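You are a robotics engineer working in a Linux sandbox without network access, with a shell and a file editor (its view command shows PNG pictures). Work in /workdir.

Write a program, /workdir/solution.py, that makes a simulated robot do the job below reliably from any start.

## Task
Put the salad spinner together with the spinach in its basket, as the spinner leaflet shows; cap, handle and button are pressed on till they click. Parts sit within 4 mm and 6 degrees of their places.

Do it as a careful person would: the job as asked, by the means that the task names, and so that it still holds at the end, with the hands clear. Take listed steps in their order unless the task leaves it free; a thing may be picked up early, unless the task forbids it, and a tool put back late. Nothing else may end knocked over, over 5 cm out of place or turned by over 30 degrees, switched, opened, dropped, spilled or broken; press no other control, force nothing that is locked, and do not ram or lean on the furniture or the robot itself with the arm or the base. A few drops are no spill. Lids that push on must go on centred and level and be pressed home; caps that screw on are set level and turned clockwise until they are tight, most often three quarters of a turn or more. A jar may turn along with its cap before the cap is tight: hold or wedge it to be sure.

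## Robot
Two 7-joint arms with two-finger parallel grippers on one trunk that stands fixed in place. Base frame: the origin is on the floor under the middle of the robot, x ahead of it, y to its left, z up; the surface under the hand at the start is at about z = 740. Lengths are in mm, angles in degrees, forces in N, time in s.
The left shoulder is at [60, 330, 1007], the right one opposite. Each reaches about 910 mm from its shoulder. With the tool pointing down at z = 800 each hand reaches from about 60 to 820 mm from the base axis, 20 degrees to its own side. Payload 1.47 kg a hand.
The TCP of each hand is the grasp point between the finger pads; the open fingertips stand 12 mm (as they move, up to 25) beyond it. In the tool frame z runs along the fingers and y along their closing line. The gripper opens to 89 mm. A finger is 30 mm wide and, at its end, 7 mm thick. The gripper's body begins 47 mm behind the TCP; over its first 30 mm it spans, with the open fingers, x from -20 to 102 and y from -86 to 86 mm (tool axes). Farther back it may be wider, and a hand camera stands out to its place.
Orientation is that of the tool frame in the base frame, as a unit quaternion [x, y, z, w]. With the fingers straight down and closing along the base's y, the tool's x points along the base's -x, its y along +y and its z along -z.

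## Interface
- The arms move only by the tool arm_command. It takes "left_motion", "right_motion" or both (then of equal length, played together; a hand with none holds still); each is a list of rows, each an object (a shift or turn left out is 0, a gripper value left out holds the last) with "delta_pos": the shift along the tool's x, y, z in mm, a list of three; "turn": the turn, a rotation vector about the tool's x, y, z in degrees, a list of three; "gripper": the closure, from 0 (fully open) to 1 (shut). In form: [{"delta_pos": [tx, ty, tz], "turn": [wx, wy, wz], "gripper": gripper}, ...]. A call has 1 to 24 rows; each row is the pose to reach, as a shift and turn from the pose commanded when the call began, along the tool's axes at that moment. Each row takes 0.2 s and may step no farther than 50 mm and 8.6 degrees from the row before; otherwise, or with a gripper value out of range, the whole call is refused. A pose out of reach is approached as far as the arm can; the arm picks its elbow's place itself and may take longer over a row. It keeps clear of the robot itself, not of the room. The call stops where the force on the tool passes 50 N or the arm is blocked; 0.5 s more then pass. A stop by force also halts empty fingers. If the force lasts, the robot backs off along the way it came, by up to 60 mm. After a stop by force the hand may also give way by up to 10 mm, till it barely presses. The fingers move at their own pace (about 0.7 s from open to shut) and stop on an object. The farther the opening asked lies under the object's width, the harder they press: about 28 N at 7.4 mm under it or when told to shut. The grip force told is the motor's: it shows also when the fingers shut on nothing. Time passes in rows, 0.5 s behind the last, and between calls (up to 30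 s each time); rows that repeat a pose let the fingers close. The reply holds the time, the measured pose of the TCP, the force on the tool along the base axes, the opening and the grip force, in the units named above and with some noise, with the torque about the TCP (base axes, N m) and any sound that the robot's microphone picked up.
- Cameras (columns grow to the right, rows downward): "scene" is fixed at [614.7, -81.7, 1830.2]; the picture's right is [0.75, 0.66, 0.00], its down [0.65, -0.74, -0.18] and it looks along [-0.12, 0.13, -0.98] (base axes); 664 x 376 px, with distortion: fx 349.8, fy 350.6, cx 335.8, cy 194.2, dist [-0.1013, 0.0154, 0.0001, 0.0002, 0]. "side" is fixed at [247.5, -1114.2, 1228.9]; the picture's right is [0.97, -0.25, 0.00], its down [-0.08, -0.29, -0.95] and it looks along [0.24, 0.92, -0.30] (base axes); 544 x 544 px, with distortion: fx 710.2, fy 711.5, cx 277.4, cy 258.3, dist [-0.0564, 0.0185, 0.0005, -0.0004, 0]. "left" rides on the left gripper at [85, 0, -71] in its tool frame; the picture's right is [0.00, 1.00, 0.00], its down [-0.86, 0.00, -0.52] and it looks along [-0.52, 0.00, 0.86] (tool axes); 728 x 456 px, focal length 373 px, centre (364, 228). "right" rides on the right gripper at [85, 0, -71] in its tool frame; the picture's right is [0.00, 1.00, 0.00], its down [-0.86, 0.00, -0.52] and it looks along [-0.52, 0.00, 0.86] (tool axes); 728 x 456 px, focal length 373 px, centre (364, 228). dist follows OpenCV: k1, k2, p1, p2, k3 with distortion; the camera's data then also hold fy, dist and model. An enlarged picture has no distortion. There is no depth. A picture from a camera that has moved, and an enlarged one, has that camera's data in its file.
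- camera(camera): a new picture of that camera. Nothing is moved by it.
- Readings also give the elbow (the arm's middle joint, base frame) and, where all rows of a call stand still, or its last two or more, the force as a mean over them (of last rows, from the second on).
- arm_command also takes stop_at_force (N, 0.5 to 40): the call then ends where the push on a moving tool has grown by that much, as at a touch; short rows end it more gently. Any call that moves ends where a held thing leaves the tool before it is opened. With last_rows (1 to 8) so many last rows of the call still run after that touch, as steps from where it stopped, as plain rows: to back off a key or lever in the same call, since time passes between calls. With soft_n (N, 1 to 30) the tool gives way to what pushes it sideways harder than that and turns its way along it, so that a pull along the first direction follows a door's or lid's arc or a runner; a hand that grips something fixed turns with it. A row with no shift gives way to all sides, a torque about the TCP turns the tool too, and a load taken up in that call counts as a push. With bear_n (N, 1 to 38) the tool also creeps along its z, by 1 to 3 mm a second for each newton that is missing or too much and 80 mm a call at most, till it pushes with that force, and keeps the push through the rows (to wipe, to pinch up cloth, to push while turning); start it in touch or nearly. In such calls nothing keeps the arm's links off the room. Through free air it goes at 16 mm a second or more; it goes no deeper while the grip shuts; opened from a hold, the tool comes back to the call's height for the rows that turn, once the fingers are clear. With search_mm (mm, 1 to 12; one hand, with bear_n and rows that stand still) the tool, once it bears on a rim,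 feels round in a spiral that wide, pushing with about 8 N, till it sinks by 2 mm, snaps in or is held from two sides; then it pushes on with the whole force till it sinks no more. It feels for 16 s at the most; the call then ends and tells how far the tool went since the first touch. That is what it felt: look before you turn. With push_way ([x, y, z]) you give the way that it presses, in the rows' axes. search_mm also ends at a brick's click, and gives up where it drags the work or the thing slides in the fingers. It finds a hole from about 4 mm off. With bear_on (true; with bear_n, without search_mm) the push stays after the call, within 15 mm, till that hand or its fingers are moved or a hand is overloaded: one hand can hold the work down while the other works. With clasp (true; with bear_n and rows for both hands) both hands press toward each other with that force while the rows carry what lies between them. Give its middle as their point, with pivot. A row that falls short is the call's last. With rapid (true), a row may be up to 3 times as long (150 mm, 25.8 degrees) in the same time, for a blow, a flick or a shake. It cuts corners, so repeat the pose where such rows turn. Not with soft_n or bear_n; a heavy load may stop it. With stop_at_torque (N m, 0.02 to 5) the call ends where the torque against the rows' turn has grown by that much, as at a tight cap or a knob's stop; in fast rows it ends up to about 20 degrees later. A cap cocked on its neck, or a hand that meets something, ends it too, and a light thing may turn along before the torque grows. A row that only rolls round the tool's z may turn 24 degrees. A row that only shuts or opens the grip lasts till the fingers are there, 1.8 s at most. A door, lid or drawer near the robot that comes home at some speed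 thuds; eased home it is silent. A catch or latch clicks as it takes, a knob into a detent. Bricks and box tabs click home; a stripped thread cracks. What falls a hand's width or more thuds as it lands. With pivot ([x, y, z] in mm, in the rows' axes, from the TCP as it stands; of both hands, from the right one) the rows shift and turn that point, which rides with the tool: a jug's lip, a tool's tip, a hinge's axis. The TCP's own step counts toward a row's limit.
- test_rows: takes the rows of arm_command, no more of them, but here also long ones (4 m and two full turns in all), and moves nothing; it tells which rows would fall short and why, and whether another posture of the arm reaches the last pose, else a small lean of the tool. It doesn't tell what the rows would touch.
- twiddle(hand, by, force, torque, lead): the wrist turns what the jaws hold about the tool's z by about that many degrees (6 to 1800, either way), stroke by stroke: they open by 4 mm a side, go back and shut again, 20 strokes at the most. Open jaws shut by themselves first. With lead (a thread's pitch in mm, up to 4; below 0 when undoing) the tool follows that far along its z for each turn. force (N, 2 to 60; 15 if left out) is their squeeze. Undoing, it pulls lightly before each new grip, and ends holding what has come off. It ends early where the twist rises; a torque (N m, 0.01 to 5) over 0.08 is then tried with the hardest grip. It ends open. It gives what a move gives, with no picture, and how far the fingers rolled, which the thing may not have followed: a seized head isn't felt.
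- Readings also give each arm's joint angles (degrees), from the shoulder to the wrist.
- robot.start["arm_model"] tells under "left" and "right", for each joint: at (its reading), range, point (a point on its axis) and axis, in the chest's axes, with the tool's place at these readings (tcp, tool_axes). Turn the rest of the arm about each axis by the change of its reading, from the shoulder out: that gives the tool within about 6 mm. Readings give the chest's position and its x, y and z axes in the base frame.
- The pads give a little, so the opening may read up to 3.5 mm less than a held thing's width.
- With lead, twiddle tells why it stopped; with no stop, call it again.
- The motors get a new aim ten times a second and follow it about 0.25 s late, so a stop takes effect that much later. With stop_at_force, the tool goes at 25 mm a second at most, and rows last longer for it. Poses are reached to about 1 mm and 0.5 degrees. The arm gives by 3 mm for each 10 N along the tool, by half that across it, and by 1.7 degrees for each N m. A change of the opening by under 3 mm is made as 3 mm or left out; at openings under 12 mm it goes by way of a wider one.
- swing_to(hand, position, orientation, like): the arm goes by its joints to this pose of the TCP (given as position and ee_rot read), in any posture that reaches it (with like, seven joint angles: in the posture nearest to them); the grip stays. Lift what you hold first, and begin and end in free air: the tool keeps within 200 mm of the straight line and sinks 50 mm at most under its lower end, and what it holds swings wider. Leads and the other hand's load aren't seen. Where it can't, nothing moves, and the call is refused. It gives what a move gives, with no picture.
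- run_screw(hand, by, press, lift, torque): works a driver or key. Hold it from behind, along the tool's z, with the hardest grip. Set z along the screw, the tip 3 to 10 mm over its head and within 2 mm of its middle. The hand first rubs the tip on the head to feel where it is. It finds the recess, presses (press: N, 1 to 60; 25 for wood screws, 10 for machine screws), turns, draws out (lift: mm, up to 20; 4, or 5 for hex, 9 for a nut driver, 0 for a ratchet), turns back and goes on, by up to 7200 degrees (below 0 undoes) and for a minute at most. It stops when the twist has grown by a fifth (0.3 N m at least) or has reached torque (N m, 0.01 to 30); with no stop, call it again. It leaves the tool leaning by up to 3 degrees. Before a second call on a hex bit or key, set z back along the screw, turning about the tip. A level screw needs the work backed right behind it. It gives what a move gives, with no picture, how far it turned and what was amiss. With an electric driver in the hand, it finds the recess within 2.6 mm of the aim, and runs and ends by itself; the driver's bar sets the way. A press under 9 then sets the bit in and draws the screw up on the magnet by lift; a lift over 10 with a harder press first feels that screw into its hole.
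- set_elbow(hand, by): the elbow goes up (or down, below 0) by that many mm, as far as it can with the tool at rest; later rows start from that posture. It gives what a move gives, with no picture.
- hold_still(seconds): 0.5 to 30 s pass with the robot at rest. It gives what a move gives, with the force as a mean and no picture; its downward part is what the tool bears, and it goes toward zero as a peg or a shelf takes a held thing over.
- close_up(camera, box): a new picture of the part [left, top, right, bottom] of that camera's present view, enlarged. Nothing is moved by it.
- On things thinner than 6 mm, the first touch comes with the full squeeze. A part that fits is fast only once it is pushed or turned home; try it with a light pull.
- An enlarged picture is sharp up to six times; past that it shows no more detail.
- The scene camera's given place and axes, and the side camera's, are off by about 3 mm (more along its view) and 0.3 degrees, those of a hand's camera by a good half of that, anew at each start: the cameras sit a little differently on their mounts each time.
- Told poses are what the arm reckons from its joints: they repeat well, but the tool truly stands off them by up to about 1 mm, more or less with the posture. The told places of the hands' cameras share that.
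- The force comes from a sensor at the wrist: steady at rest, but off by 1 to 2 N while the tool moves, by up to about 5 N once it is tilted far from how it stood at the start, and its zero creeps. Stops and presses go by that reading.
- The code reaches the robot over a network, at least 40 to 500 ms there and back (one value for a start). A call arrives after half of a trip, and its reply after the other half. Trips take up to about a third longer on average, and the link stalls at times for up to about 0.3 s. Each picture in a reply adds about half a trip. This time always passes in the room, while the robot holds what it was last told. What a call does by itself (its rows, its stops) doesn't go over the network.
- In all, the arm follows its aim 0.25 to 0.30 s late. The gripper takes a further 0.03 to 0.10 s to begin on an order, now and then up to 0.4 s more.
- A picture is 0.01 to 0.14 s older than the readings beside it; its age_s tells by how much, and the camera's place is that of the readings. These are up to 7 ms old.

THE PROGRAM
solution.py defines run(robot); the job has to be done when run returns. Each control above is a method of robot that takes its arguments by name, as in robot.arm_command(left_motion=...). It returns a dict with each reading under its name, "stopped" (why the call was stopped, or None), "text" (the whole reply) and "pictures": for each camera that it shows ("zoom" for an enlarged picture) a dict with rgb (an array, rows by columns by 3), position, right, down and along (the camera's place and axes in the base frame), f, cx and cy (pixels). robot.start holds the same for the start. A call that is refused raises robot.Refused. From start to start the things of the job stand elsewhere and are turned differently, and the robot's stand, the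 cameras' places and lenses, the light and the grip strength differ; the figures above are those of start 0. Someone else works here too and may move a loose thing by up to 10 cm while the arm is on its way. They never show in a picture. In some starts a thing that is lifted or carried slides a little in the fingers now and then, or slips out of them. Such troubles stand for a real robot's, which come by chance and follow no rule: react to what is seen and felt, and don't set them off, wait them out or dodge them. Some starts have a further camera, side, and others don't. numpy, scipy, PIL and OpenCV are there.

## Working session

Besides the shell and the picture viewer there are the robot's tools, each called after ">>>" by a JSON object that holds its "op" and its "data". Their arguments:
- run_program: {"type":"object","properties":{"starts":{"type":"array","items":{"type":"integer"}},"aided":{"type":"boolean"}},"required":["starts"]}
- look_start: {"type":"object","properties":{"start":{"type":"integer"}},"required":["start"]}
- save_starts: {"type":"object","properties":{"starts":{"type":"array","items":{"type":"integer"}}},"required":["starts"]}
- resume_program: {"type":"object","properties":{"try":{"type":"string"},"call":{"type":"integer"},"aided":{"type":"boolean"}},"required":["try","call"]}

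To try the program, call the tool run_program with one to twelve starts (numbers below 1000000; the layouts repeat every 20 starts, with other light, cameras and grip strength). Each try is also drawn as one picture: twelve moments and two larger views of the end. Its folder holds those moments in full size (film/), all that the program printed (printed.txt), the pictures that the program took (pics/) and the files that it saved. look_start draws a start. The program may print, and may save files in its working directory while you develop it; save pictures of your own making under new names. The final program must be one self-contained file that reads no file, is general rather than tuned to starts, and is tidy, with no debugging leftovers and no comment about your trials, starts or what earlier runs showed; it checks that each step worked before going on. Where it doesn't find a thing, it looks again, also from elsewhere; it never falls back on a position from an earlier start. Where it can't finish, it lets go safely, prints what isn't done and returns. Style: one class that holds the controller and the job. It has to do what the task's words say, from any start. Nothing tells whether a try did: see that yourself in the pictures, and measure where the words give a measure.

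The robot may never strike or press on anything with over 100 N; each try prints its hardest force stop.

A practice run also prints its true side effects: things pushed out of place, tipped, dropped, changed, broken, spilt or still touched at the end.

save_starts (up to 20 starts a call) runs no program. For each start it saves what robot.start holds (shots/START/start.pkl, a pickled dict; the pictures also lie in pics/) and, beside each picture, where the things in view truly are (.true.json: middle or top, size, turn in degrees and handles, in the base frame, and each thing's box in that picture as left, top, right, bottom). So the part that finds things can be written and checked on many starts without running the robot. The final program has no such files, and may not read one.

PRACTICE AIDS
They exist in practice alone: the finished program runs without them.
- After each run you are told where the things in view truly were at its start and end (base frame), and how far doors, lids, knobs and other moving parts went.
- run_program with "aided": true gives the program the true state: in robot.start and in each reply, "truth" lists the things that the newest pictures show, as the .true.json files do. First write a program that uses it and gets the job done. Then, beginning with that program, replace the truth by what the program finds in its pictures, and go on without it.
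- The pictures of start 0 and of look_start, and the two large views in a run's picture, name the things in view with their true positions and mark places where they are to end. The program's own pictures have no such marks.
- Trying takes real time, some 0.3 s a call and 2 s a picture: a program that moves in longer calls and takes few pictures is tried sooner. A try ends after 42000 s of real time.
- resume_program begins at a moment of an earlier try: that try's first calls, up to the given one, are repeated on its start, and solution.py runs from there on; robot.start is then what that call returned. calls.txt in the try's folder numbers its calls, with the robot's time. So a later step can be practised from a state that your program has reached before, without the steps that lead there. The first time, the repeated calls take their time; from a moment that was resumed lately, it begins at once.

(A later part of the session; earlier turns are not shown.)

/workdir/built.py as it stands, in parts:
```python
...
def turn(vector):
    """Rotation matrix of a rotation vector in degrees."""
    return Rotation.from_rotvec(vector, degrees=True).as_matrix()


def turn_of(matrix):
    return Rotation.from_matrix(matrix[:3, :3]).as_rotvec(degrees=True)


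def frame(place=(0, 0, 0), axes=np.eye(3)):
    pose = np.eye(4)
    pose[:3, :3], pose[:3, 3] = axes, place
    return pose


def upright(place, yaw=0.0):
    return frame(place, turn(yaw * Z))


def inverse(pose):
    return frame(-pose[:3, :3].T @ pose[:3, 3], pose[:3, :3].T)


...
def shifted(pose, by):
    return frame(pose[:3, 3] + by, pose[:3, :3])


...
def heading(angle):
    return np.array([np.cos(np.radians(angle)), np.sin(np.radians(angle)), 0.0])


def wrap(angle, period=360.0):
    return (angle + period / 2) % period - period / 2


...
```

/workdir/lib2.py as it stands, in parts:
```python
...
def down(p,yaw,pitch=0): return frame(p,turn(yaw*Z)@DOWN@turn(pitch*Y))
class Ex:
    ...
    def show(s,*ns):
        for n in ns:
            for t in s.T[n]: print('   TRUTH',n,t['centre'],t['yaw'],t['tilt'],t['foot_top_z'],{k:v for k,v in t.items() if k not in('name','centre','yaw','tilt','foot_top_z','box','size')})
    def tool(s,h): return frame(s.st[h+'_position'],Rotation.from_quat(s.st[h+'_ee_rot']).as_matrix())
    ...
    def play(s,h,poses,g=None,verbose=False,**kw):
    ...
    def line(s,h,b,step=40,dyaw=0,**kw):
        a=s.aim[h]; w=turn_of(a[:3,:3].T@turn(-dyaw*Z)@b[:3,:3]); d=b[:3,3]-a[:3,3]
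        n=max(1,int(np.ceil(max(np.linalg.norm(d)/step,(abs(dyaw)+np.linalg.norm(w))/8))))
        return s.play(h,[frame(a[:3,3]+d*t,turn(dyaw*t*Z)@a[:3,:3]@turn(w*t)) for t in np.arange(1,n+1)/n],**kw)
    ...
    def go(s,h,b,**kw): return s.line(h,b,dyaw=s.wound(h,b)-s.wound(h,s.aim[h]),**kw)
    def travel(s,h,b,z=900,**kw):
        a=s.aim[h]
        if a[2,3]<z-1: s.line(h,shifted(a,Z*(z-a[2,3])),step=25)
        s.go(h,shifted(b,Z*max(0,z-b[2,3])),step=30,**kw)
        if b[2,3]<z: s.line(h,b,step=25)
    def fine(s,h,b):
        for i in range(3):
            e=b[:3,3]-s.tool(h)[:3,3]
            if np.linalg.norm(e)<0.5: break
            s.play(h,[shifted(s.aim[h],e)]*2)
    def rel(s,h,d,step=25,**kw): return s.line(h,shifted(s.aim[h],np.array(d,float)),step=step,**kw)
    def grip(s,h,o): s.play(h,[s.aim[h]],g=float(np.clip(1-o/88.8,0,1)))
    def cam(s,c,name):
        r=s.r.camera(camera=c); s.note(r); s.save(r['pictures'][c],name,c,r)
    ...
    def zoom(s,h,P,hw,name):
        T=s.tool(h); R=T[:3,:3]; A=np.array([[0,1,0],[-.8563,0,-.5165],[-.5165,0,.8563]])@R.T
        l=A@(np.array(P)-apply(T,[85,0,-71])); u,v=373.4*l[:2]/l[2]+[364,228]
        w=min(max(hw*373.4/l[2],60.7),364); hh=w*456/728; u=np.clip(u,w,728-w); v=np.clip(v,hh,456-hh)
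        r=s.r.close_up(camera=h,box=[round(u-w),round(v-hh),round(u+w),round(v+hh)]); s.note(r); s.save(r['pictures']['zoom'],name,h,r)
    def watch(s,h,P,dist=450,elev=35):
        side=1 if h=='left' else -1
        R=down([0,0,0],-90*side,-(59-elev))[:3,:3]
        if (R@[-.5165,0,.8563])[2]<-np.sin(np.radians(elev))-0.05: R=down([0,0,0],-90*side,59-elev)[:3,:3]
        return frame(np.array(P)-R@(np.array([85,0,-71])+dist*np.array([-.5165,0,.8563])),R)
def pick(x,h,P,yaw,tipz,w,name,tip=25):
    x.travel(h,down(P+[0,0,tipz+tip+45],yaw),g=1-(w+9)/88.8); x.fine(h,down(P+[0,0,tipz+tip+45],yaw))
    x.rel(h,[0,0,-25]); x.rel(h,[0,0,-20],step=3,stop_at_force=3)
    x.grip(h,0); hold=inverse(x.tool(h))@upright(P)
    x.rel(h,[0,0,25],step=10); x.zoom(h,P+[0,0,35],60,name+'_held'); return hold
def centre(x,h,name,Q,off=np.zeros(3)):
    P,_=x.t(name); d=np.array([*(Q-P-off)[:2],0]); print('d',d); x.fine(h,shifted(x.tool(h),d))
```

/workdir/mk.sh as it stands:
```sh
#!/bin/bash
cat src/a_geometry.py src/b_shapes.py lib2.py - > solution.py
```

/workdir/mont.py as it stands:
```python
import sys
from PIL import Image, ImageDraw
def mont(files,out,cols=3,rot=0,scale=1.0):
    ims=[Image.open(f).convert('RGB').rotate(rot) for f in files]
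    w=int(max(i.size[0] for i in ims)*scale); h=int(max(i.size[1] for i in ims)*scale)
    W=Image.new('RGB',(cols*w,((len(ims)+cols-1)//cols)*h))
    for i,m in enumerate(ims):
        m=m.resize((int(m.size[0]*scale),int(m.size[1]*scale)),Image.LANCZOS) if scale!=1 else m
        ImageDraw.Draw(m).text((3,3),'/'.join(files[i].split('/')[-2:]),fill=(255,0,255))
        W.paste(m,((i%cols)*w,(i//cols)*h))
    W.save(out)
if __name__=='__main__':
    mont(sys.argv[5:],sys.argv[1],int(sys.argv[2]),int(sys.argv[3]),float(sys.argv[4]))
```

```bash
cd /workdir
cat > exp_left.py <<'E'
def first(x):
    L,R='left','right'
    B,_=x.t('bowl')
    x.travel(R,x.watch(R,B+[0,0,95]),z=1000)
    P,_=x.t('basket'); yaw=70
    pick(x,L,P,yaw,4.5,21,'basket')
    x.travel(L,down(B+[0,0,165],yaw-30)); x.zoom(R,B+[0,0,110],190,'basket_hover'); B,_=x.t('bowl'); centre(x,L,'basket',B)
    x.rel(L,[0,0,-100]); x.rel(L,[0,0,-35],step=2,stop_at_force=3)
    x.grip(L,33); x.rel(L,[0,0,120]); x.cam(L,'basket_done'); x.show('basket','bowl')
    x.cam('scene','scene')
    P,py=x.t('disc'); yaw=py+180
    pick(x,L,P,yaw,25,8,'disc')
    x.travel(L,down(B+[0,0,185],yaw)); x.zoom(R,B+[0,0,110],150,'disc_hover'); centre(x,L,'disc',B)
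    x.rel(L,[0,0,-45]); x.rel(L,[0,0,-25],step=2,stop_at_force=3)
    x.grip(L,20); x.rel(L,[0,0,80]); x.cam(L,'disc_done'); x.show('disc','basket','bowl')
    x.travel(L,x.watch(L,B+[0,0,95]),z=960); x.grip(L,88)
    x.cam('scene','scene'); x.cam(R,'r')
    P,ly=x.t('lid'); u=heading(ly)
    pick(x,R,P-50*u,-180,11.5,29,'lid')
    x.travel(R,down(B-50*u+[0,0,135+36.5],-180)); x.zoom(L,B+[0,0,110],150,'lid_hover'); centre(x,R,'lid',B)
    x.rel(R,[0,0,-20]); x.rel(R,[0,0,-35],step=2,stop_at_force=3)
    x.grip(R,38); x.rel(R,[0,0,70]); x.cam(R,'lid_done'); x.show('lid','disc','basket','bowl')
    C,ly=x.t('lid'); u=heading(ly); D,dy=x.t('disc')
    x.cam('scene','scene')
    P,py=x.t('gear'); yaw=-90+wrap(py,90)
    pick(x,R,P,yaw,7.5,24,'gear')
    x.travel(R,down(D+[0,0,43+25+32],-90+wrap(dy,90))); x.zoom(R,D+[0,0,50],60,'gear_hover')
    centre(x,R,'gear',D)
    x.rel(R,[0,0,-20]); x.rel(R,[0,0,-30],step=2,stop_at_force=3)
    x.grip(R,33); x.rel(R,[0,0,50]); x.zoom(R,D+[0,0,30],60,'gear_done'); x.show('gear','disc','lid')
    x.cam('scene','scene')
    P,py=x.t('wheel'); off=180 if abs(wrap(py-20))<50 else 0
    pick(x,R,P+20.65*heading(py),py+off,15,7,'wheel')
    A=C+42.5*u
    x.travel(R,down(A+20.65*u+[0,0,33.4+45+40],ly+off)); x.zoom(R,A+[0,0,40],70,'wheel_hover')
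    centre(x,R,'wheel',A)
    x.rel(R,[0,0,-40]); x.rel(R,[0,0,-32],step=2,stop_at_force=3)
    x.grip(R,18); x.rel(R,[0,0,50]); x.zoom(R,A+[0,0,20],70,'wheel_done'); x.show('wheel','gear','disc','lid')
    x.cam('scene','scene')
    P,py=x.t('cap')
    pick(x,R,P,-90,7.5,19,'cap')
    x.travel(R,down(A+[0,0,33.4+15+32],ly)); x.zoom(R,A+[0,0,40],50,'cap_hover')
    centre(x,R,'cap',A)
    x.rel(R,[0,0,-10]); x.rel(R,[0,0,-20],step=2,stop_at_force=3); x.zoom(R,A+[0,0,30],40,'cap_in'); x.show('cap')
    x.grip(R,28); x.rel(R,[0,0,40]); x.zoom(R,A+[0,0,30],60,'cap_done'); x.show('cap','wheel','gear','disc','lid')
def press(x,h,P,yaw,name):
    x.travel(h,down(P+[0,0,25+15],yaw),z=P[2]+50); x.grip(h,0)
    x.rel(h,[0,0,-22],step=2,stop_at_force=3)
    for f in (8,14,20,28,37):
        x.play(h,[x.aim[h]]*8,bear_n=f,soft_n=2); x.zoom(h,P,40,name+'_press'); x.show(name,'bowl'); print(turn_of(x.tool(h)[:3,:3]@down([0,0,0],yaw)[:3,:3].T))
    x.rel(h,[0,0,30]); x.zoom(h,P,60,name+'_pressed'); x.show(name,'lid','bowl')
E
cat exp_left.py >> lib2.py
./mk.sh <<'E'
def run(robot):
    x=Ex(robot); L,R='left','right'
    hy=x.T['handle'][0]['yaw']+180
    first(x)
    C,ly=x.t('lid'); u=heading(ly); A=C+42.5*u
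    press(x,R,A+[0,0,40],-90,'cap')
    x.cam('scene','scene')
    t=x.T['handle'][0]; P=np.array(t['centre']); x.show('handle')
    a=heading(hy); G=P+6*a; G[2]=747+25
    yaw=hy+180
    x.travel(R,down(G+[0,0,50],yaw),g=1-31/88.8); x.zoom(R,P,40,'handle'); x.show('handle')
    P=np.array(x.T['handle'][0]['centre']); G[:2]=(P+6*a)[:2]; x.fine(R,down(G+[0,0,50],yaw))
    x.rel(R,[0,0,-30]); x.rel(R,[0,0,-20],step=2,stop_at_force=3); x.grip(R,0); T0=x.tool(R)
    x.rel(R,[0,0,30],step=10); x.zoom(R,P+[0,0,30],40,'handle_held'); x.show('handle')
    Rh=turn(hy*Z)@turn(84*Y); hold=inverse(T0)@frame(P-Rh@[0,0,18],Rh)
    W,wy=x.t('wheel'); pin=W+20.65*heading(wy)+[0,0,27]
    x.travel(R,down(pin+[0,-60,110],-90),z=950)
    best=min((upright(pin+[0,0,20],k)@inverse(hold) for k in range(0,360,2)),key=lambda T:-T[1,2])
    x.line(R,shifted(best,[0,-20,30]),step=30); x.line(R,best)
    x.zoom(R,pin+[0,0,15],70,'handle_hover'); x.zoom(L,pin+[0,0,15],70,'handle_hover'); x.show('handle','wheel')
    P=np.array(x.T['handle'][0]['centre']); d=np.array([*(pin-P)[:2],0]); x.fine(R,shifted(x.tool(R),d))
    x.rel(R,[0,0,-15]); x.rel(R,[0,0,-25],step=2,stop_at_force=3); x.zoom(R,pin,50,'handle_in'); x.show('handle','wheel')
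    x.grip(R,34); x.rel(R,[0,-40,20]); x.zoom(R,pin,60,'handle_done'); x.show('handle','wheel')
    x.line(R,down(pin+[0,-60,110],-90),step=30)
    P,_=x.t('handle'); press(x,R,P+[0,0,36],-180,'handle')
    x.cam('scene','scene')
    P,_=x.t('button'); pick(x,R,P,-90,18,26,'button')
    S=C-50*u
    x.travel(R,down(S+[0,0,26+20+43],-90),z=940); x.zoom(R,S+[0,0,30],60,'button_hover'); centre(x,R,'button',S)
    x.rel(R,[0,0,-15]); x.rel(R,[0,0,-30],step=2,stop_at_force=3); x.zoom(R,S+[0,0,30],50,'button_in'); x.show('button')
    x.grip(R,36); x.rel(R,[0,0,40]); x.zoom(R,S+[0,0,30],60,'button_done'); x.show('button')
    P,_=x.t('button'); press(x,R,P+[0,0,30],-90,'button')
    x.rel(R,[0,0,50]); x.zoom(L,C+[0,0,20],110,'end')
    x.go(L,x.watch(L,C+[0,0,20],380,0)); x.zoom(L,C+[0,0,20],105,'end_side')
E
```

```text
(no output)
```

>>> {"op": "run_program", "data": {"starts": [6], "aided": true}}

```text
start 6: the program ran to its end; ended at 368 s after 233 calls; force stops 0; side effects: none; picture: runs/013_start6/film.png
truly, at the start (base frame, mm): spinner bowl middle [494.0, -16.0, 788.0], turned -108.0 degrees; spinner basket middle [614.0, 198.0, 780.0], turned -90.0 degrees; bunch of fresh spinach middle [656.0, 345.0, 764.0], turned -90.0 degrees; bunch of fresh spinach middle [588.0, 325.0, 764.0], turned -30.0 degrees; bunch of fresh spinach middle [442.0, 137.0, 764.0], turned -141.0 degrees; drive disc middle [480.0, 302.0, 765.0], turned -90.0 degrees; spinner lid middle [601.0, -248.0, 760.0], turned -90.0 degrees; small gear middle [545.0, -418.0, 752.0], turned 115.0 degrees; crank wheel middle [466.0, -207.0, 757.0], turned -169.0 degrees; axle cap middle [489.0, -330.0, 751.0], turned -12.0 degrees; crank handle middle [434.0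, -328.0, 755.0], turned -163.0 degrees; brake button middle [488.0, -378.0, 759.0], turned 105.0 degrees; grey tray middle [548.0, 250.0, 745.0], turned -90.0 degrees; grey tray middle [548.0, -290.0, 745.0], turned -90.0 degrees
truly, at the end (base frame, mm): spinner bowl middle [504.0, 3.0, 788.0], turned -107.0 degrees; spinner basket middle [505.0, 3.0, 784.0], turned -118.0 degrees; bunch of fresh spinach middle [656.0, 345.0, 764.0], turned -90.0 degrees; bunch of fresh spinach middle [588.0, 325.0, 764.0], turned -30.0 degrees; bunch of fresh spinach middle [442.0, 137.0, 764.0], turned -141.0 degrees; drive disc middle [503.0, 3.0, 835.0], turned -88.0 degrees; spinner lid middle [502.0, 2.0, 846.0], turned -93.0 degrees; small gear middle [504.0, 3.0, 847.0], turned 88.0 degrees; crank wheel middle [501.0, -40.0, 853.0], turned -58.0 degrees; axle cap middle [500.0, -40.0, 861.0], turned -15.0 degrees; crank handle middle [435.0, -9.0, 850.0], turned 15.0 degrees; brake button middle [488.0, 31.0, 854.0], turned 103.0 degrees; grey tray middle [548.0, 250.0, 745.0], turned -90.0 degrees; spinner leaflet middle [817.0, 67.0, 873.0], turned -91.0 degrees; grey tray middle [548.0, -290.0, 745.0], turned -90.0 degrees
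 0.0 J 34 22 8 95 -3 65 -48 
   TRUTH button [493.0, 35.0, 854.0] 103.0 0 [839.0, 869.0] {}
r [493.  35. 919.] -> [492.5, 34.6, 919.1] F [-0.4, -0.1, 0.2] o 35.9 0.0 J 34 21 8 98 -3 61 -48 
r [493.  35. 909.] -> [493.0, 35.2, 908.4] F [-0.4, -0.5, 0.4] o 35.9 0.1 J 34 22 8 99 -3 60 -48 
r [493.  35. 909.] -> [493.0, 35.2, 908.7] F [-0.4, -0.5, 0.4] o 0.0 21.8 J 34 22 8 99 -3 60 -48 
r [493.  35. 887.] -> [493.1, 34.5, 893.6] F [-0.4, -0.5, 1.0] o 0.0 22.1 J 34 22 8 100 -3 58 -48 ["stopped in row 10 (right hand): the force on the tool changed by as much as was asked; the commanded pose now lies on the row's line, as far along as "]
r [493.1  34.5 893.6] -> [494.2, 35.4, 893.6] F [-0.9, -1.6, 7.8] o 0.0 22.0 J 34 22 8 100 -4 57 -48 
   TRUTH button [493.0, 36.0, 854.0] 103.0 0 [839.0, 869.0] {}
   TRUTH bowl [504.0, 2.0, 788.0] -106.0 0 [740.0, 835.0] {}
[ 1.62080873e-01 -3.24161745e-01 -1.27221580e-14]
r [494.2  35.4 893.6] -> [494.2, 35.4, 893.5] F [-0.8, -0.8, 13.8] o 0.0 21.8 J 34 22 8 101 -4 57 -47 
   TRUTH button [493.0, 36.0, 854.0] 103.0 0 [839.0, 869.0] {}
   TRUTH bowl [504.0, 2.0, 788.0] -106.0 0 [740.0, 835.0] {}
[ 3.24158503e-01 -6.48317005e-01 -1.27219757e-14]
r [494.2  35.4 893.5] -> [494.2, 35.4, 893.5] F [-1.0, -0.4, 19.9] o 0.0 22.5 J 33 22 8 101 -4 57 -48 
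   TRUTH button [493.0, 36.0, 854.0] 103.0 0 [839.0, 869.0] {}
   TRUTH bowl [504.0, 2.0, 788.0] -106.0 0 [740.0, 835.0] {}
[ 4.05198534e-01 -5.67277947e-01 -1.27219502e-14]
r [494.2  35.4 893.5] -> [494.2, 35.5, 893.4] F [-0.8, -0.7, 27.4] o 0.0 21.8 J 34 22 8 101 -4 56 -47 
   TRUTH button [493.0, 36.0, 854.0] 103.0 0 [839.0, 869.0] {}
   TRUTH bowl [504.0, 3.0, 788.0] -107.0 0 [740.0, 835.0] {}
[ 3.24156557e-01 -8.10391393e-01 -1.27219343e-14]
r [494.2  35.5 893.4] -> [494.2, 35.6, 893.3] F [-1.2, -0.2, 36.0] o 0.0 22.0 J 34 22 8 101 -4 56 -47 
   TRUTH button [494.0, 36.0, 854.0] 103.0 0 [839.0, 869.0] {}
   TRUTH bowl [504.0, 3.0, 788.0] -107.0 0 [740.0, 835.0] {}
[ 0.40518638 -1.21555913 -0.16207455]
r [494.2  35.6 923.3] -> [487.7, 29.4, 894.6] F [-0.5, -0.4, 0.3] o 0.0 22.4 J 33 22 8 101 -4 59 -47 
   TRUTH button [488.0, 31.0, 854.0] 103.0 0 [839.0, 869.0] {}
   TRUTH lid [502.0, 2.0, 846.0] -93.0 0 [829.0, 862.0] {}
   TRUTH bowl [504.0, 3.0, 788.0] -107.0 0 [740.0, 835.0] {}
r [494.2  35.6 973.3] -> [489.2, 31.0, 944.8] F [0.1, -0.2, 0.0] o 0.0 22.0 J 33 19 8 96 -3 66 -48 
l [494.  260.4 884.6] -> [493.7, 259.5, 885.0] F [0.3, -0.6, -0.2] o 88.0 0.1 J 37 26 -59 125 72 93 32
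```

```bash
cd /workdir && R=runs/013_start6; n=$(grep -n "TRUTH cap" $R/printed.txt | head -1 | cut -d: -f1); tail -n +$((n-3)) $R/printed.txt | sed 's/: the force on the tool changed.*//' | cut -c1-190 | head -125; python3 mont.py v.png 4 0 0.66 $R/*handle_h*.png $R/*handle_in.png $R/*handle_done.png $R/*pressed.png $R/*button_{hover,in,done}.png $R/*end*.png $R/*wheel_hover.png
```

```text
r [493.1 -57.3 909.7] -> [493.0, -57.7, 909.3] F [0.0, -0.3, 0.3] o 18.9 27.7 J 26 11 7 113 -2 56 -57 
r [493.1 -57.3 899.7] -> [492.7, -57.0, 900.2] F [-0.2, -0.1, 0.1] o 18.9 27.9 J 26 12 7 114 -2 54 -57 
r [493.1 -57.3 879.7] -> [493.0, -57.8, 886.5] F [-0.2, -0.4, 0.8] o 18.9 28.1 J 26 13 7 115 -2 52 -57 ["stopped in row 8 (right hand)
   TRUTH cap [493.0, -57.0, 862.0] -13.0 0 [854.0, 869.0] {}
r [493.  -57.8 886.5] -> [493.0, -57.8, 886.5] F [-0.3, -0.5, 0.3] o 27.5 0.0 J 26 13 7 115 -2 52 -57 
r [493.  -57.8 926.5] -> [492.9, -57.9, 926.6] F [0.2, -0.3, -0.1] o 27.5 0.1 J 26 10 7 112 -1 58 -57 
   TRUTH cap [493.0, -57.0, 862.0] -12.0 0 [854.0, 869.0] {}
   TRUTH wheel [493.0, -57.0, 853.0] -90.0 0 [839.0, 866.0] {}
   TRUTH gear [495.0, -15.0, 847.0] 90.0 0 [839.0, 855.0] {}
   TRUTH disc [495.0, -15.0, 835.0] -90.0 0 [814.0, 857.0] {}
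   TRUTH lid [494.0, -15.0, 846.0] -90.0 0 [829.0, 862.0] {}
r [494.  -57.5 919. ] -> [493.8, -57.0, 919.2] F [-0.2, -0.4, 0.3] o 27.5 0.2 J 26 11 7 112 -2 57 -57 
r [494.  -57.5 909. ] -> [493.7, -57.3, 909.3] F [-0.2, -0.4, 0.2] o 27.5 0.1 J 26 12 7 113 -2 56 -56 
r [494.  -57.5 909. ] -> [493.6, -57.3, 909.3] F [-0.2, -0.4, 0.3] o 0.0 22.7 J 26 12 7 113 -2 56 -56 
r [494.  -57.5 887. ] -> [494.1, -57.1, 893.6] F [-0.3, -0.2, 0.7] o 0.0 21.7 J 26 13 7 114 -2 54 -56 ["stopped in row 10 (right hand)
r [494.1 -57.1 893.6] -> [494.8, -57.1, 893.3] F [-1.5, -0.9, 8.0] o 0.0 22.2 J 26 13 7 114 -2 53 -56 
   TRUTH cap [494.0, -57.0, 862.0] -12.0 0 [854.0, 869.0] {}
   TRUTH bowl [494.0, -16.0, 788.0] -108.0 0 [740.0, 835.0] {}
[ 0.16196663 -0.16196663 -0.08098331]
r [494.8 -57.1 893.3] -> [494.7, -57.3, 893.1] F [-0.7, -0.5, 13.1] o 0.0 22.1 J 25 12 7 114 -2 52 -56 
   TRUTH cap [494.0, -57.0, 861.0] -12.0 0 [854.0, 869.0] {}
   TRUTH bowl [494.0, -16.0, 788.0] -108.0 0 [740.0, 835.0] {}
[ 0.40519826 -0.56727757 -0.16207931]
r [494.7 -57.3 893.1] -> [494.1, -57.3, 891.8] F [-3.2, -1.4, 20.6] o 0.0 22.2 J 25 12 7 115 -2 52 -56 ['heard: snap']
   TRUTH cap [494.0, -57.0, 860.0] -12.0 0 [853.0, 868.0] {}
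   TRUTH bowl [494.0, -16.0, 788.0] -108.0 0 [740.0, 835.0] {}
[ 0.48623289 -0.81038815 -0.16207763]
r [494.1 -57.3 891.8] -> [494.1, -57.3, 891.7] F [-2.0, -2.1, 28.0] o 0.0 22.4 J 25 12 7 116 -2 51 -56 
   TRUTH cap [494.0, -57.0, 860.0] -12.0 0 [853.0, 868.0] {}
   TRUTH bowl [494.0, -16.0, 788.0] -108.0 0 [740.0, 835.0] {}
[ 0.64829064 -1.29658127 -0.16207266]
r [494.1 -57.3 891.7] -> [494.2, -57.3, 891.6] F [-1.8, -1.5, 37.2] o 0.0 22.0 J 25 12 7 116 -2 51 -56 
   TRUTH cap [494.0, -57.0, 860.0] -12.0 0 [853.0, 868.0] {}
   TRUTH bowl [494.0, -16.0, 788.0] -108.0 0 [740.0, 835.0] {}
[ 0.72931213 -1.53965895 -0.16206936]
r [494.2 -57.3 921.6] -> [487.0, -62.1, 894.9] F [-0.2, -0.5, 0.4] o 0.0 23.0 J 25 11 7 115 -2 54 -56 
   TRUTH cap [495.0, -57.0, 861.0] -13.0 0 [853.0, 868.0] {}
   TRUTH lid [495.0, -14.0, 846.0] -90.0 0 [829.0, 862.0] {}
   TRUTH bowl [495.0, -16.0, 788.0] -108.0 0 [740.0, 835.0] {}
   TRUTH handle [434.0, -329.0, 755.0] -108.0 84 [740.0, 770.0] {}
r [ 439.7 -327.2  900. ] -> [431.8, -332.4, 879.1] F [-0.1, -0.5, 0.5] o 30.9 0.0 J 8 -10 -8 143 -3 49 -15 
r [ 439.7 -327.2  822. ] -> [430.1, -333.3, 801.9] F [-0.1, -0.4, 0.3] o 30.9 0.0 J 8 0 -8 148 -2 34 -16 
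   TRUTH handle [434.0, -329.0, 755.0] -108.0 84 [740.0, 770.0] {}
r [ 449.4 -321.2  842.1] -> [440.7, -327.1, 821.8] F [-0.1, -0.3, 0.0] o 30.9 0.1 J 8 -1 -7 145 -2 38 -15 
r [ 448.4 -321.3  842.3] -> [438.9, -327.4, 821.5] F [-0.3, -0.2, 0.0] o 30.9 0.1 J 8 -1 -7 145 -2 38 -15 
r [ 449.3 -321.2  842.8] -> [440.6, -327.5, 821.7] F [-0.3, -0.2, 0.1] o 30.9 0.1 J 8 -1 -7 145 -2 38 -15 
r [ 449.3 -321.2  812.8] -> [439.7, -327.8, 792.1] F [0.2, -0.5, 0.3] o 30.9 0.0 J 8 4 -7 146 -1 32 -16 
r [ 449.3 -321.2  792.8] -> [438.7, -328.0, 772.3] F [-0.3, 0.0, 0.3] o 30.9 0.0 J 8 7 -7 146 0 29 -16 
r [ 449.3 -321.2  792.8] -> [438.7, -328.0, 772.2] F [-0.3, -0.2, 0.3] o 22.5 27.8 J 8 7 -7 146 0 29 -16 
r [ 449.3 -321.2  822.8] -> [439.0, -327.9, 802.9] F [-0.4, -0.2, 0.4] o 22.5 27.5 J 8 2 -7 146 -1 34 -15 
   TRUTH handle [435.0, -329.0, 785.0] -110.0 84 [770.0, 800.0] {}
r [ 449.3 -321.2  950. ] -> [443.4, -325.0, 929.7] F [-0.1, -0.5, 0.3] o 22.5 27.3 J 8 -13 -6 136 -3 58 -14 
r [ 495.  -136.6  976. ] -> [489.6, -140.2, 951.2] F [-0.2, -0.3, 0.0] o 22.5 28.0 J 21 2 3 116 0 63 -66 
r [ 495.4 -113.3  940.6] -> [490.3, -118.1, 915.5] F [-0.4, 1.8, 0.9] o 22.5 27.6 J 3 19 -7 130 84 86 -147 
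r [495.4 -93.3 910.6] -> [489.0, -98.6, 885.3] F [-0.5, 0.4, 3.5] o 22.5 28.4 J 7 23 -7 129 87 84 -150 
   TRUTH handle [488.0, -82.0, 878.0] -82.0 3 [860.0, 897.0] {}
   TRUTH wheel [495.0, -56.0, 853.0] -81.0 0 [839.0, 866.0] {}
r [502.4 -87.9 910.6] -> [495.1, -93.4, 885.2] F [-1.0, 0.4, 4.1] o 22.5 28.1 J 7 24 -7 128 88 84 -150 
r [503.3 -87.8 910.7] -> [495.8, -92.5, 885.0] F [-1.3, 0.3, 4.3] o 22.5 27.6 J 7 24 -7 128 88 84 -150 
r [503.5 -88.5 911. ] -> [496.3, -92.8, 885.1] F [-1.1, 1.7, 1.7] o 22.5 28.0 J 7 24 -7 127 88 84 -150 
r [503.5 -88.5 896. ] -> [497.2, -93.5, 883.9] F [-7.8, -3.1, 30.7] o 22.5 28.0 J 6 26 -7 127 88 86 -152 
r [503.5 -88.5 871. ] -> [497.6, -93.5, 884.2] F [-2.2, 0.8, 4.6] o 22.5 28.1 J 6 26 -6 127 88 86 -152 ["stopped in row 2 (right hand)
   TRUTH handle [498.0, -77.0, 878.0] -81.0 2 [859.0, 896.0] {}
   TRUTH wheel [496.0, -57.0, 853.0] -54.0 0 [839.0, 866.0] {}
r [497.6 -93.5 884.2] -> [498.0, -93.7, 882.9] F [-0.6, 1.7, 0.9] o 34.0 0.0 J 6 26 -6 127 88 86 -152 
r [ 497.6 -133.5  904.2] -> [497.8, -133.9, 903.8] F [-0.8, 1.8, 0.8] o 34.0 0.0 J 3 23 -9 127 83 90 -150 
   TRUTH handle [496.0, -78.0, 870.0] -80.0 0 [852.0, 888.0] {}
   TRUTH wheel [498.0, -58.0, 853.0] -52.0 0 [839.0, 866.0] {}
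r [ 495.  -136.6  976. ] -> [495.9, -136.6, 975.3] F [-0.1, -0.4, -0.1] o 34.0 0.1 J 22 1 2 114 0 65 -66 
r [496. -78. 938.] -> [496.8, -78.0, 936.9] F [-0.4, -0.1, 0.4] o 34.0 0.0 J 28 8 2 112 0 60 31 
r [496. -78. 928.] -> [496.3, -78.4, 927.1] F [-0.4, -0.4, 0.2] o 34.0 0.0 J 28 9 2 113 0 59 30 
r [496. -78. 928.] -> [496.0, -78.3, 926.9] F [-0.3, -0.2, 0.4] o 0.0 22.1 J 28 9 2 113 0 59 30 
r [496. -78. 906.] -> [496.7, -77.7, 912.8] F [-0.2, -0.1, 1.0] o 0.0 21.5 J 28 10 2 114 -1 57 30 ["stopped in row 9 (right hand)
r [496.7 -77.7 912.8] -> [497.3, -77.5, 912.6] F [-1.2, -0.3, 7.7] o 0.0 21.9 J 28 10 2 114 -1 56 30 
   TRUTH handle [497.0, -78.0, 870.0] -80.0 0 [852.0, 888.0] {}
   TRUTH bowl [495.0, -16.0, 788.0] -108.0 0 [740.0, 835.0] {}
[-1.14591521e-01 -7.01670696e-18 -7.01670696e-15]
r [497.3 -77.5 912.6] -> [497.3, -77.5, 912.5] F [-1.0, 0.0, 13.2] o 0.0 21.7 J 28 10 3 114 0 56 30 
   TRUTH handle [497.0, -78.0, 870.0] -80.0 0 [852.0, 888.0] {}
   TRUTH bowl [495.0, -15.0, 788.0] -108.0 0 [740.0, 835.0] {}
[ 1.14591177e-01 -3.43773531e-01 -7.01666994e-15]
r [497.3 -77.5 912.5] -> [497.3, -77.6, 912.4] F [-1.6, -1.1, 20.5] o 0.0 22.1 J 28 10 3 115 0 55 30 
   TRUTH handle [497.0, -78.0, 870.0] -80.0 0 [852.0, 888.0] {}
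   TRUTH bowl [495.0, -15.0, 788.0] -108.0 0 [740.0, 835.0] {}
[ 2.29181590e-01 -4.58363180e-01 -7.01666818e-15]
r [497.3 -77.6 912.4] -> [497.6, -77.8, 912.3] F [-1.6, -1.2, 28.4] o 0.0 21.8 J 27 10 3 115 0 55 30 
   TRUTH handle [497.0, -78.0, 870.0] -80.0 0 [852.0, 888.0] {}
   TRUTH bowl [495.0, -15.0, 788.0] -108.0 0 [740.0, 836.0] {}
[ 0.45836181 -0.34377135  0.2291809 ]
r [497.6 -77.8 912.3] -> [497.6, -78.0, 912.2] F [-0.6, -0.1, 36.1] o 0.0 22.0 J 27 10 3 115 0 55 30 
   TRUTH handle [497.0, -78.0, 870.0] -80.0 1 [852.0, 888.0] {}
   TRUTH bowl [495.0, -15.0, 788.0] -108.0 0 [740.0, 836.0] {}
[ 0.45836074 -0.45836074  0.22918037]
r [497.6 -78.  942.2] -> [490.2, -82.0, 915.9] F [-0.3, -0.3, 0.2] o 0.0 21.6 J 27 9 3 114 0 58 30 
   TRUTH handle [490.0, -82.0, 870.0] -80.0 0 [852.0, 888.0] {}
   TRUTH lid [494.0, -16.0, 846.0] -88.0 0 [829.0, 862.0] {}
   TRUTH bowl [495.0, -15.0, 788.0] -108.0 0 [740.0, 835.0] {}
r [ 488. -378.  900.] -> [479.6, -383.3, 879.0] F [-0.1, -0.4, 0.0] o 34.9 0.2 J 7 -1 -13 133 -2 50 -96 
r [ 488. -378.  832.] -> [477.3, -384.2, 811.4] F [-0.2, -0.3, 0.3] o 34.9 0.1 J 6 7 -13 137 1 38 -97 
r [ 498.7 -371.8  852.6] -> [488.0, -377.6, 832.1] F [-0.1, -0.2, 0.1] o 34.9 0.0 J 7 6 -13 134 0 42 -96 
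r [ 498.7 -371.8  827.6] -> [488.1, -378.4, 807.0] F [-0.1, -0.2, 0.3] o 34.9 0.1 J 6 9 -12 135 1 38 -97 
r [ 498.7 -371.8  807.6] -> [487.7, -378.1, 786.2] F [-0.2, -0.2, 0.4] o 34.9 0.1 J 6 12 -12 136 2 34 -98 
r [ 498.7 -371.8  807.6] -> [487.8, -378.2, 786.5] F [-0.5, -0.3, 0.4] o 26.0 28.1 J 6 12 -12 135 2 34 -98 
r [ 498.7 -371.8  832.6] -> [487.6, -378.4, 811.7] F [-0.5, -0.5, -0.5] o 26.0 27.8 J 6 9 -12 135 1 38 -97 
r [ 498.7 -371.8  940. ] -> [491.4, -375.9, 919.4] F [-0.1, -0.4, 0.1] o 26.0 28.0 J 6 -2 -12 127 -2 57 -94 
r [494.  35. 940.] -> [487.1, 31.0, 912.2] F [-0.1, -0.4, 0.4] o 26.0 27.9 J 34 21 7 98 -2 63 -48 
r [494.  35. 918.] -> [486.3, 29.8, 890.2] F [-0.6, -0.9, 0.4] o 26.0 27.4 J 34 22 7 100 -3 60 -48 
d [8. 5. 0.]
r [502.  40. 918.] -> [494.0, 34.5, 890.1] F [-0.7, -1.9, 0.6] o 26.0 28.0 J 34 24 7 98 -3 60 -48 
r [502.  40. 903.] -> [494.6, 35.2, 881.3] F [-4.0, -5.1, 12.2] o 26.0 27.7 J 34 25 7 98 -3 59 -48 
r [502.  40. 873.] -> [494.2, 35.2, 881.1] F [-1.0, -1.0, 0.4] o 26.0 28.4 J 34 25 7 98 -3 59 -48 ["stopped in row 3 (right hand)
   TRUTH button [494.0, 35.0, 854.0] 105.0 0 [839.0, 870.0] {}
r [494.2  35.2 881.1] -> [493.6, 35.5, 881.2] F [-0.2, -0.4, 0.1] o 35.9 0.1 J 34 25 7 98 -3 59 -48 
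r [494.2  35.2 921.1] -> [494.0, 34.6, 920.7] F [-0.1, -0.3, -0.1] o 35.9 0.0 J 34 22 8 95 -3 65 -48 
   TRUTH button [493.0, 35.0, 854.0] 103.0 0 [839.0, 869.0] {}
r [493.  35. 919.] -> [492.5, 34.6, 919.1] F [-0.4, -0.1, 0.2] o 35.9 0.0 J 34 21 8 98 -3 61 -48 
r [493.  35. 909.] -> [493.0, 35.2, 908.4] F [-0.4, -0.5, 0.4] o 35.9 0.1 J 34 22 8 99 -3 60 -48 
r [493.  35. 909.] -> [493.0, 35.2, 908.7] F [-0.4, -0.5, 0.4] o 0.0 21.8 J 34 22 8 99 -3 60 -48 
r [493.  35. 887.] -> [493.1, 34.5, 893.6] F [-0.4, -0.5, 1.0] o 0.0 22.1 J 34 22 8 100 -3 58 -48 ["stopped in row 10 (right hand)
r [493.1  34.5 893.6] -> [494.2, 35.4, 893.6] F [-0.9, -1.6, 7.8] o 0.0 22.0 J 34 22 8 100 -4 57 -48 
   TRUTH button [493.0, 36.0, 854.0] 103.0 0 [839.0, 869.0] {}
   TRUTH bowl [504.0, 2.0, 788.0] -106.0 0 [740.0, 835.0] {}
[ 1.62080873e-01 -3.24161745e-01 -1.27221580e-14]
r [494.2  35.4 893.6] -> [494.2, 35.4, 893.5] F [-0.8, -0.8, 13.8] o 0.0 21.8 J 34 22 8 101 -4 57 -47 
   TRUTH button [493.0, 36.0, 854.0] 103.0 0 [839.0, 869.0] {}
```

View /workdir/v.png

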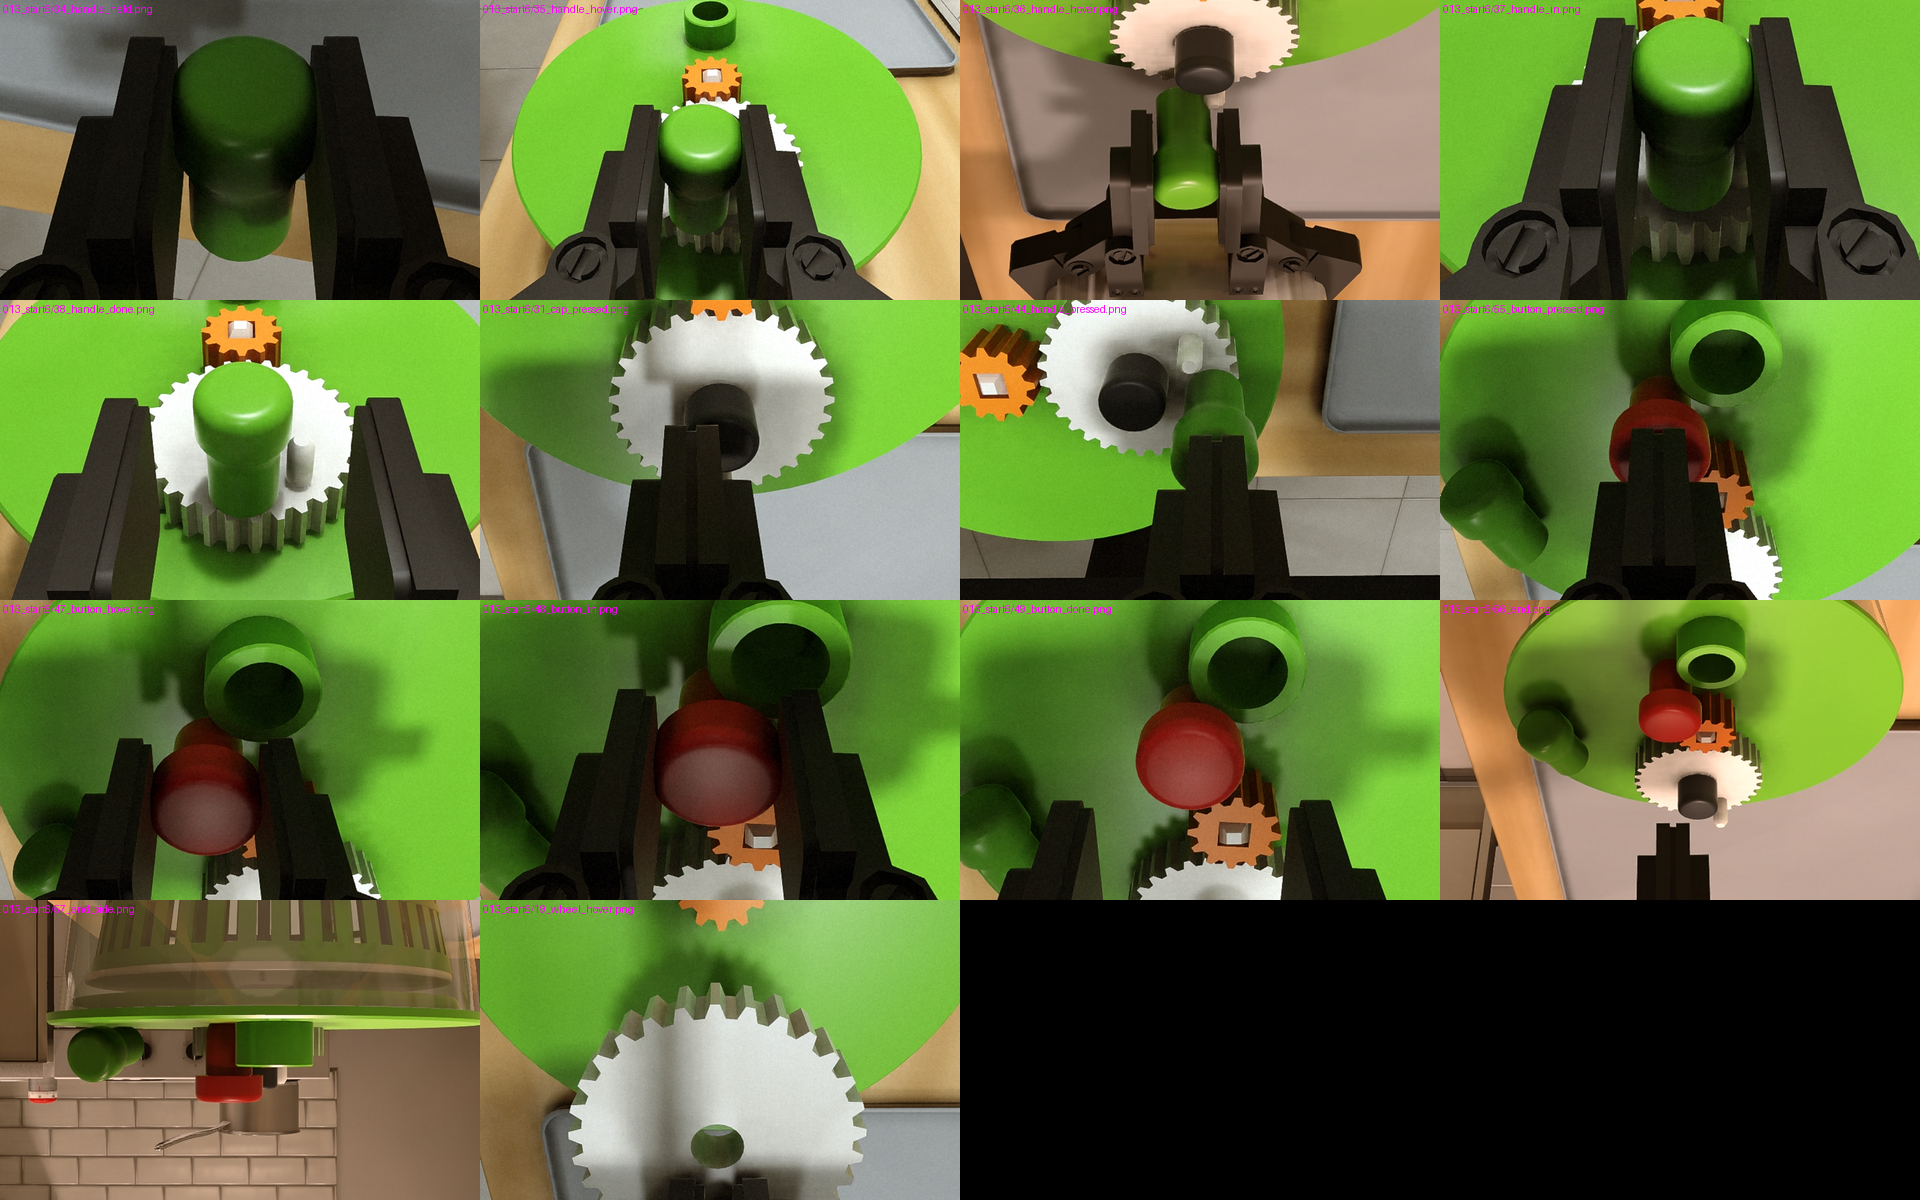

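```bash
cd /workdir
python3 - <<'E'
s=open('lib2.py').read()
s=s.replace("""        x.play(h,[x.aim[h]]*8,bear_n=f,soft_n=2); x.zoom(h,P,40,name+'_press'); x.show(name,'bowl'); print(turn_of(x.tool(h)[:3,:3]@down([0,0,0],yaw)[:3,:3].T))
    x.rel(h,[0,0,30]);""","""        x.play(h,[x.aim[h]]*8,bear_n=f,soft_n=1); x.zoom(h,P,40,name+'_press'); x.show(name,'bowl','wheel')
    x.play(h,[x.aim[h]]*8,bear_n=1,soft_n=1)
    x.rel(h,[0,0,30]); x.aim[h]=x.tool(h);""")
open('lib2.py','w').write(s)
t=open('solution.py').read()
t=t[t.index('def run(robot)'):]
t=t.replace("x.line(R,shifted(best,[0,-20,30]),step=30); x.line(R,best)","x.line(R,shifted(best,[0,-40,30]),step=30); x.zoom(R,pin+[0,0,15],90,'handle_high'); x.line(R,best)")
open('body.py','w').write(t)
E
./mk.sh < body.py
```

```text
(no output)
```

>>> {"op": "run_program", "data": {"starts": [10], "aided": true}}

```text
start 10: the program ran to its end; ended at 293 s after 229 calls; force stops 0; side effects: none; picture: runs/014_start10/film.png
truly, at the start (base frame, mm): spinner bowl middle [571.0, -12.0, 788.0], turned -82.0 degrees; spinner basket middle [608.0, 198.0, 780.0], turned -90.0 degrees; bunch of fresh spinach middle [650.0, 373.0, 764.0], turned 127.0 degrees; bunch of fresh spinach middle [582.0, 325.0, 764.0], turned -30.0 degrees; bunch of fresh spinach middle [474.0, 170.0, 764.0], turned -142.0 degrees; drive disc middle [474.0, 301.0, 765.0], turned -90.0 degrees; spinner lid middle [601.0, -248.0, 760.0], turned -90.0 degrees; small gear middle [534.0, -393.0, 752.0], turned -147.0 degrees; crank wheel middle [448.0, -210.0, 757.0], turned -50.0 degrees; axle cap middle [583.0, -390.0, 751.0], turned -90.0 degrees; crank handle middle [434.0, -358.0, 755.0], turned 0.0 degrees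; brake button middle [664.0, -422.0, 759.0], turned 132.0 degrees; grey tray middle [548.0, -290.0, 745.0], turned -90.0 degrees; grey tray middle [542.0, 249.0, 745.0], turned -90.0 degrees
truly, at the end (base frame, mm): spinner bowl middle [572.0, -13.0, 788.0], turned -84.0 degrees; spinner basket middle [573.0, -14.0, 784.0], turned -122.0 degrees; bunch of fresh spinach middle [650.0, 373.0, 764.0], turned 127.0 degrees; bunch of fresh spinach middle [582.0, 325.0, 764.0], turned -30.0 degrees; bunch of fresh spinach middle [474.0, 170.0, 764.0], turned -142.0 degrees; drive disc middle [572.0, -13.0, 835.0], turned -92.0 degrees; spinner lid middle [571.0, -14.0, 846.0], turned -91.0 degrees; small gear middle [571.0, -13.0, 847.0], turned 178.0 degrees; crank wheel middle [571.0, -56.0, 853.0], turned -92.0 degrees; axle cap middle [571.0, -57.0, 861.0], turned -90.0 degrees; crank handle middle [570.0, -76.0, 871.0], turned -101.0 degrees; brake button middle [654.0, 262.0, 756.0], turned -34.0 degrees; grey tray middle [542.0, 249.0, 745.0], turned -90.0 degrees; spinner leaflet middle [841.0, 30.0, 873.0], turned -93.0 degrees; grey tray middle [548.0, -290.0, 745.0], turned -90.0 degrees
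[578.0, 34.0, 864.0] 123.0 34 [842.0, 886.0] {}
r [578.  34. 922.] -> [578.1, 33.9, 922.6] F [0.3, 0.2, 0.1] o 36.4 0.1 J 26 35 13 76 -8 70 -51 
r [578.  34. 912.] -> [578.3, 33.8, 912.6] F [0.5, 0.5, 0.3] o 36.4 0.0 J 26 36 13 77 -8 68 -50 
r [578.  34. 912.] -> [577.9, 33.4, 912.0] F [0.0, 0.3, -0.2] o 0.0 21.2 J 26 36 13 77 -8 68 -50 
r [578.  34. 890.] -> [578.3, 33.7, 890.0] F [0.3, 0.3, -0.2] o 0.0 20.6 J 26 36 13 79 -8 65 -50 ['heard: thud']
r [578.  34. 890.] -> [578.3, 34.0, 879.9] F [0.2, 0.6, 6.9] o 0.0 21.8 J 26 37 12 81 -9 63 -50 
   TRUTH button [657.0, 256.0, 756.0] 60.0 77 [737.0, 774.0] {}
   TRUTH bowl [573.0, -13.0, 788.0] -84.0 0 [740.0, 835.0] {}
   TRUTH wheel [572.0, -54.0, 853.0] -93.0 0 [839.0, 866.0] {}
r [578.3  34.  879.9] -> [578.2, 34.0, 879.8] F [1.0, 0.2, 13.0] o 0.0 22.0 J 26 36 12 82 -9 62 -50 
   TRUTH button [654.0, 262.0, 756.0] -34.0 77 [736.0, 775.0] {}
   TRUTH bowl [573.0, -13.0, 788.0] -84.0 0 [740.0, 835.0] {}
   TRUTH wheel [573.0, -54.0, 853.0] -93.0 0 [839.0, 866.0] {}
r [578.2  34.  879.8] -> [578.3, 34.1, 879.8] F [-0.8, -0.2, 19.4] o 0.0 22.2 J 26 36 12 81 -9 62 -50 
   TRUTH button [654.0, 262.0, 756.0] -34.0 77 [736.0, 775.0] {}
   TRUTH bowl [573.0, -13.0, 788.0] -84.0 0 [740.0, 836.0] {}
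   TRUTH wheel [573.0, -54.0, 853.0] -93.0 0 [839.0, 866.0] {}
r [578.3  34.1 879.8] -> [578.3, 34.1, 879.7] F [-1.8, -0.1, 31.5] o 0.0 22.1 J 26 36 13 82 -9 62 -50 
   TRUTH button [654.0, 262.0, 756.0] -34.0 77 [736.0, 775.0] {}
   TRUTH bowl [573.0, -13.0, 788.0] -84.0 0 [740.0, 836.0] {}
   TRUTH wheel [573.0, -54.0, 853.0] -93.0 0 [839.0, 866.0] {}
r [578.3  34.1 879.7] -> [578.3, 34.1, 879.6] F [1.0, 0.4, 35.8] o 0.0 21.8 J 26 36 13 82 -9 61 -50 
   TRUTH button [654.0, 262.0, 756.0] -34.0 77 [736.0, 775.0] {}
   TRUTH bowl [573.0, -13.0, 788.0] -84.0 0 [740.0, 836.0] {}
   TRUTH wheel [573.0, -54.0, 853.0] -93.0 0 [839.0, 866.0] {}
r [578.3  34.1 879.6] -> [574.4, 31.1, 879.9] F [0.3, 0.2, 2.5] o 0.0 22.1 J 26 37 13 81 -9 64 -50 
r [574.4  31.1 909.9] -> [574.0, 30.9, 908.4] F [0.1, 0.4, -0.4] o 0.0 20.5 J 26 35 13 78 -8 68 -50 
   TRUTH button [654.0, 262.0, 756.0] -34.0 77 [736.0, 775.0] {}
   TRUTH lid [571.0, -14.0, 846.0] -91.0 0 [829.0, 862.0] {}
   TRUTH bowl [572.0, -13.0, 788.0] -84.0 0 [740.0, 835.0] {}
r [574.   30.9 958.4] -> [573.3, 31.2, 958.4] F [0.1, -0.1, -0.6] o 0.0 20.1 J 26 34 13 73 -8 75 -50 
l [571.  262.4 884.6] -> [570.1, 263.5, 884.8] F [0.5, 0.3, 0.3] o 87.8 0.2 J 10 29 -29 108 68 88 40
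```

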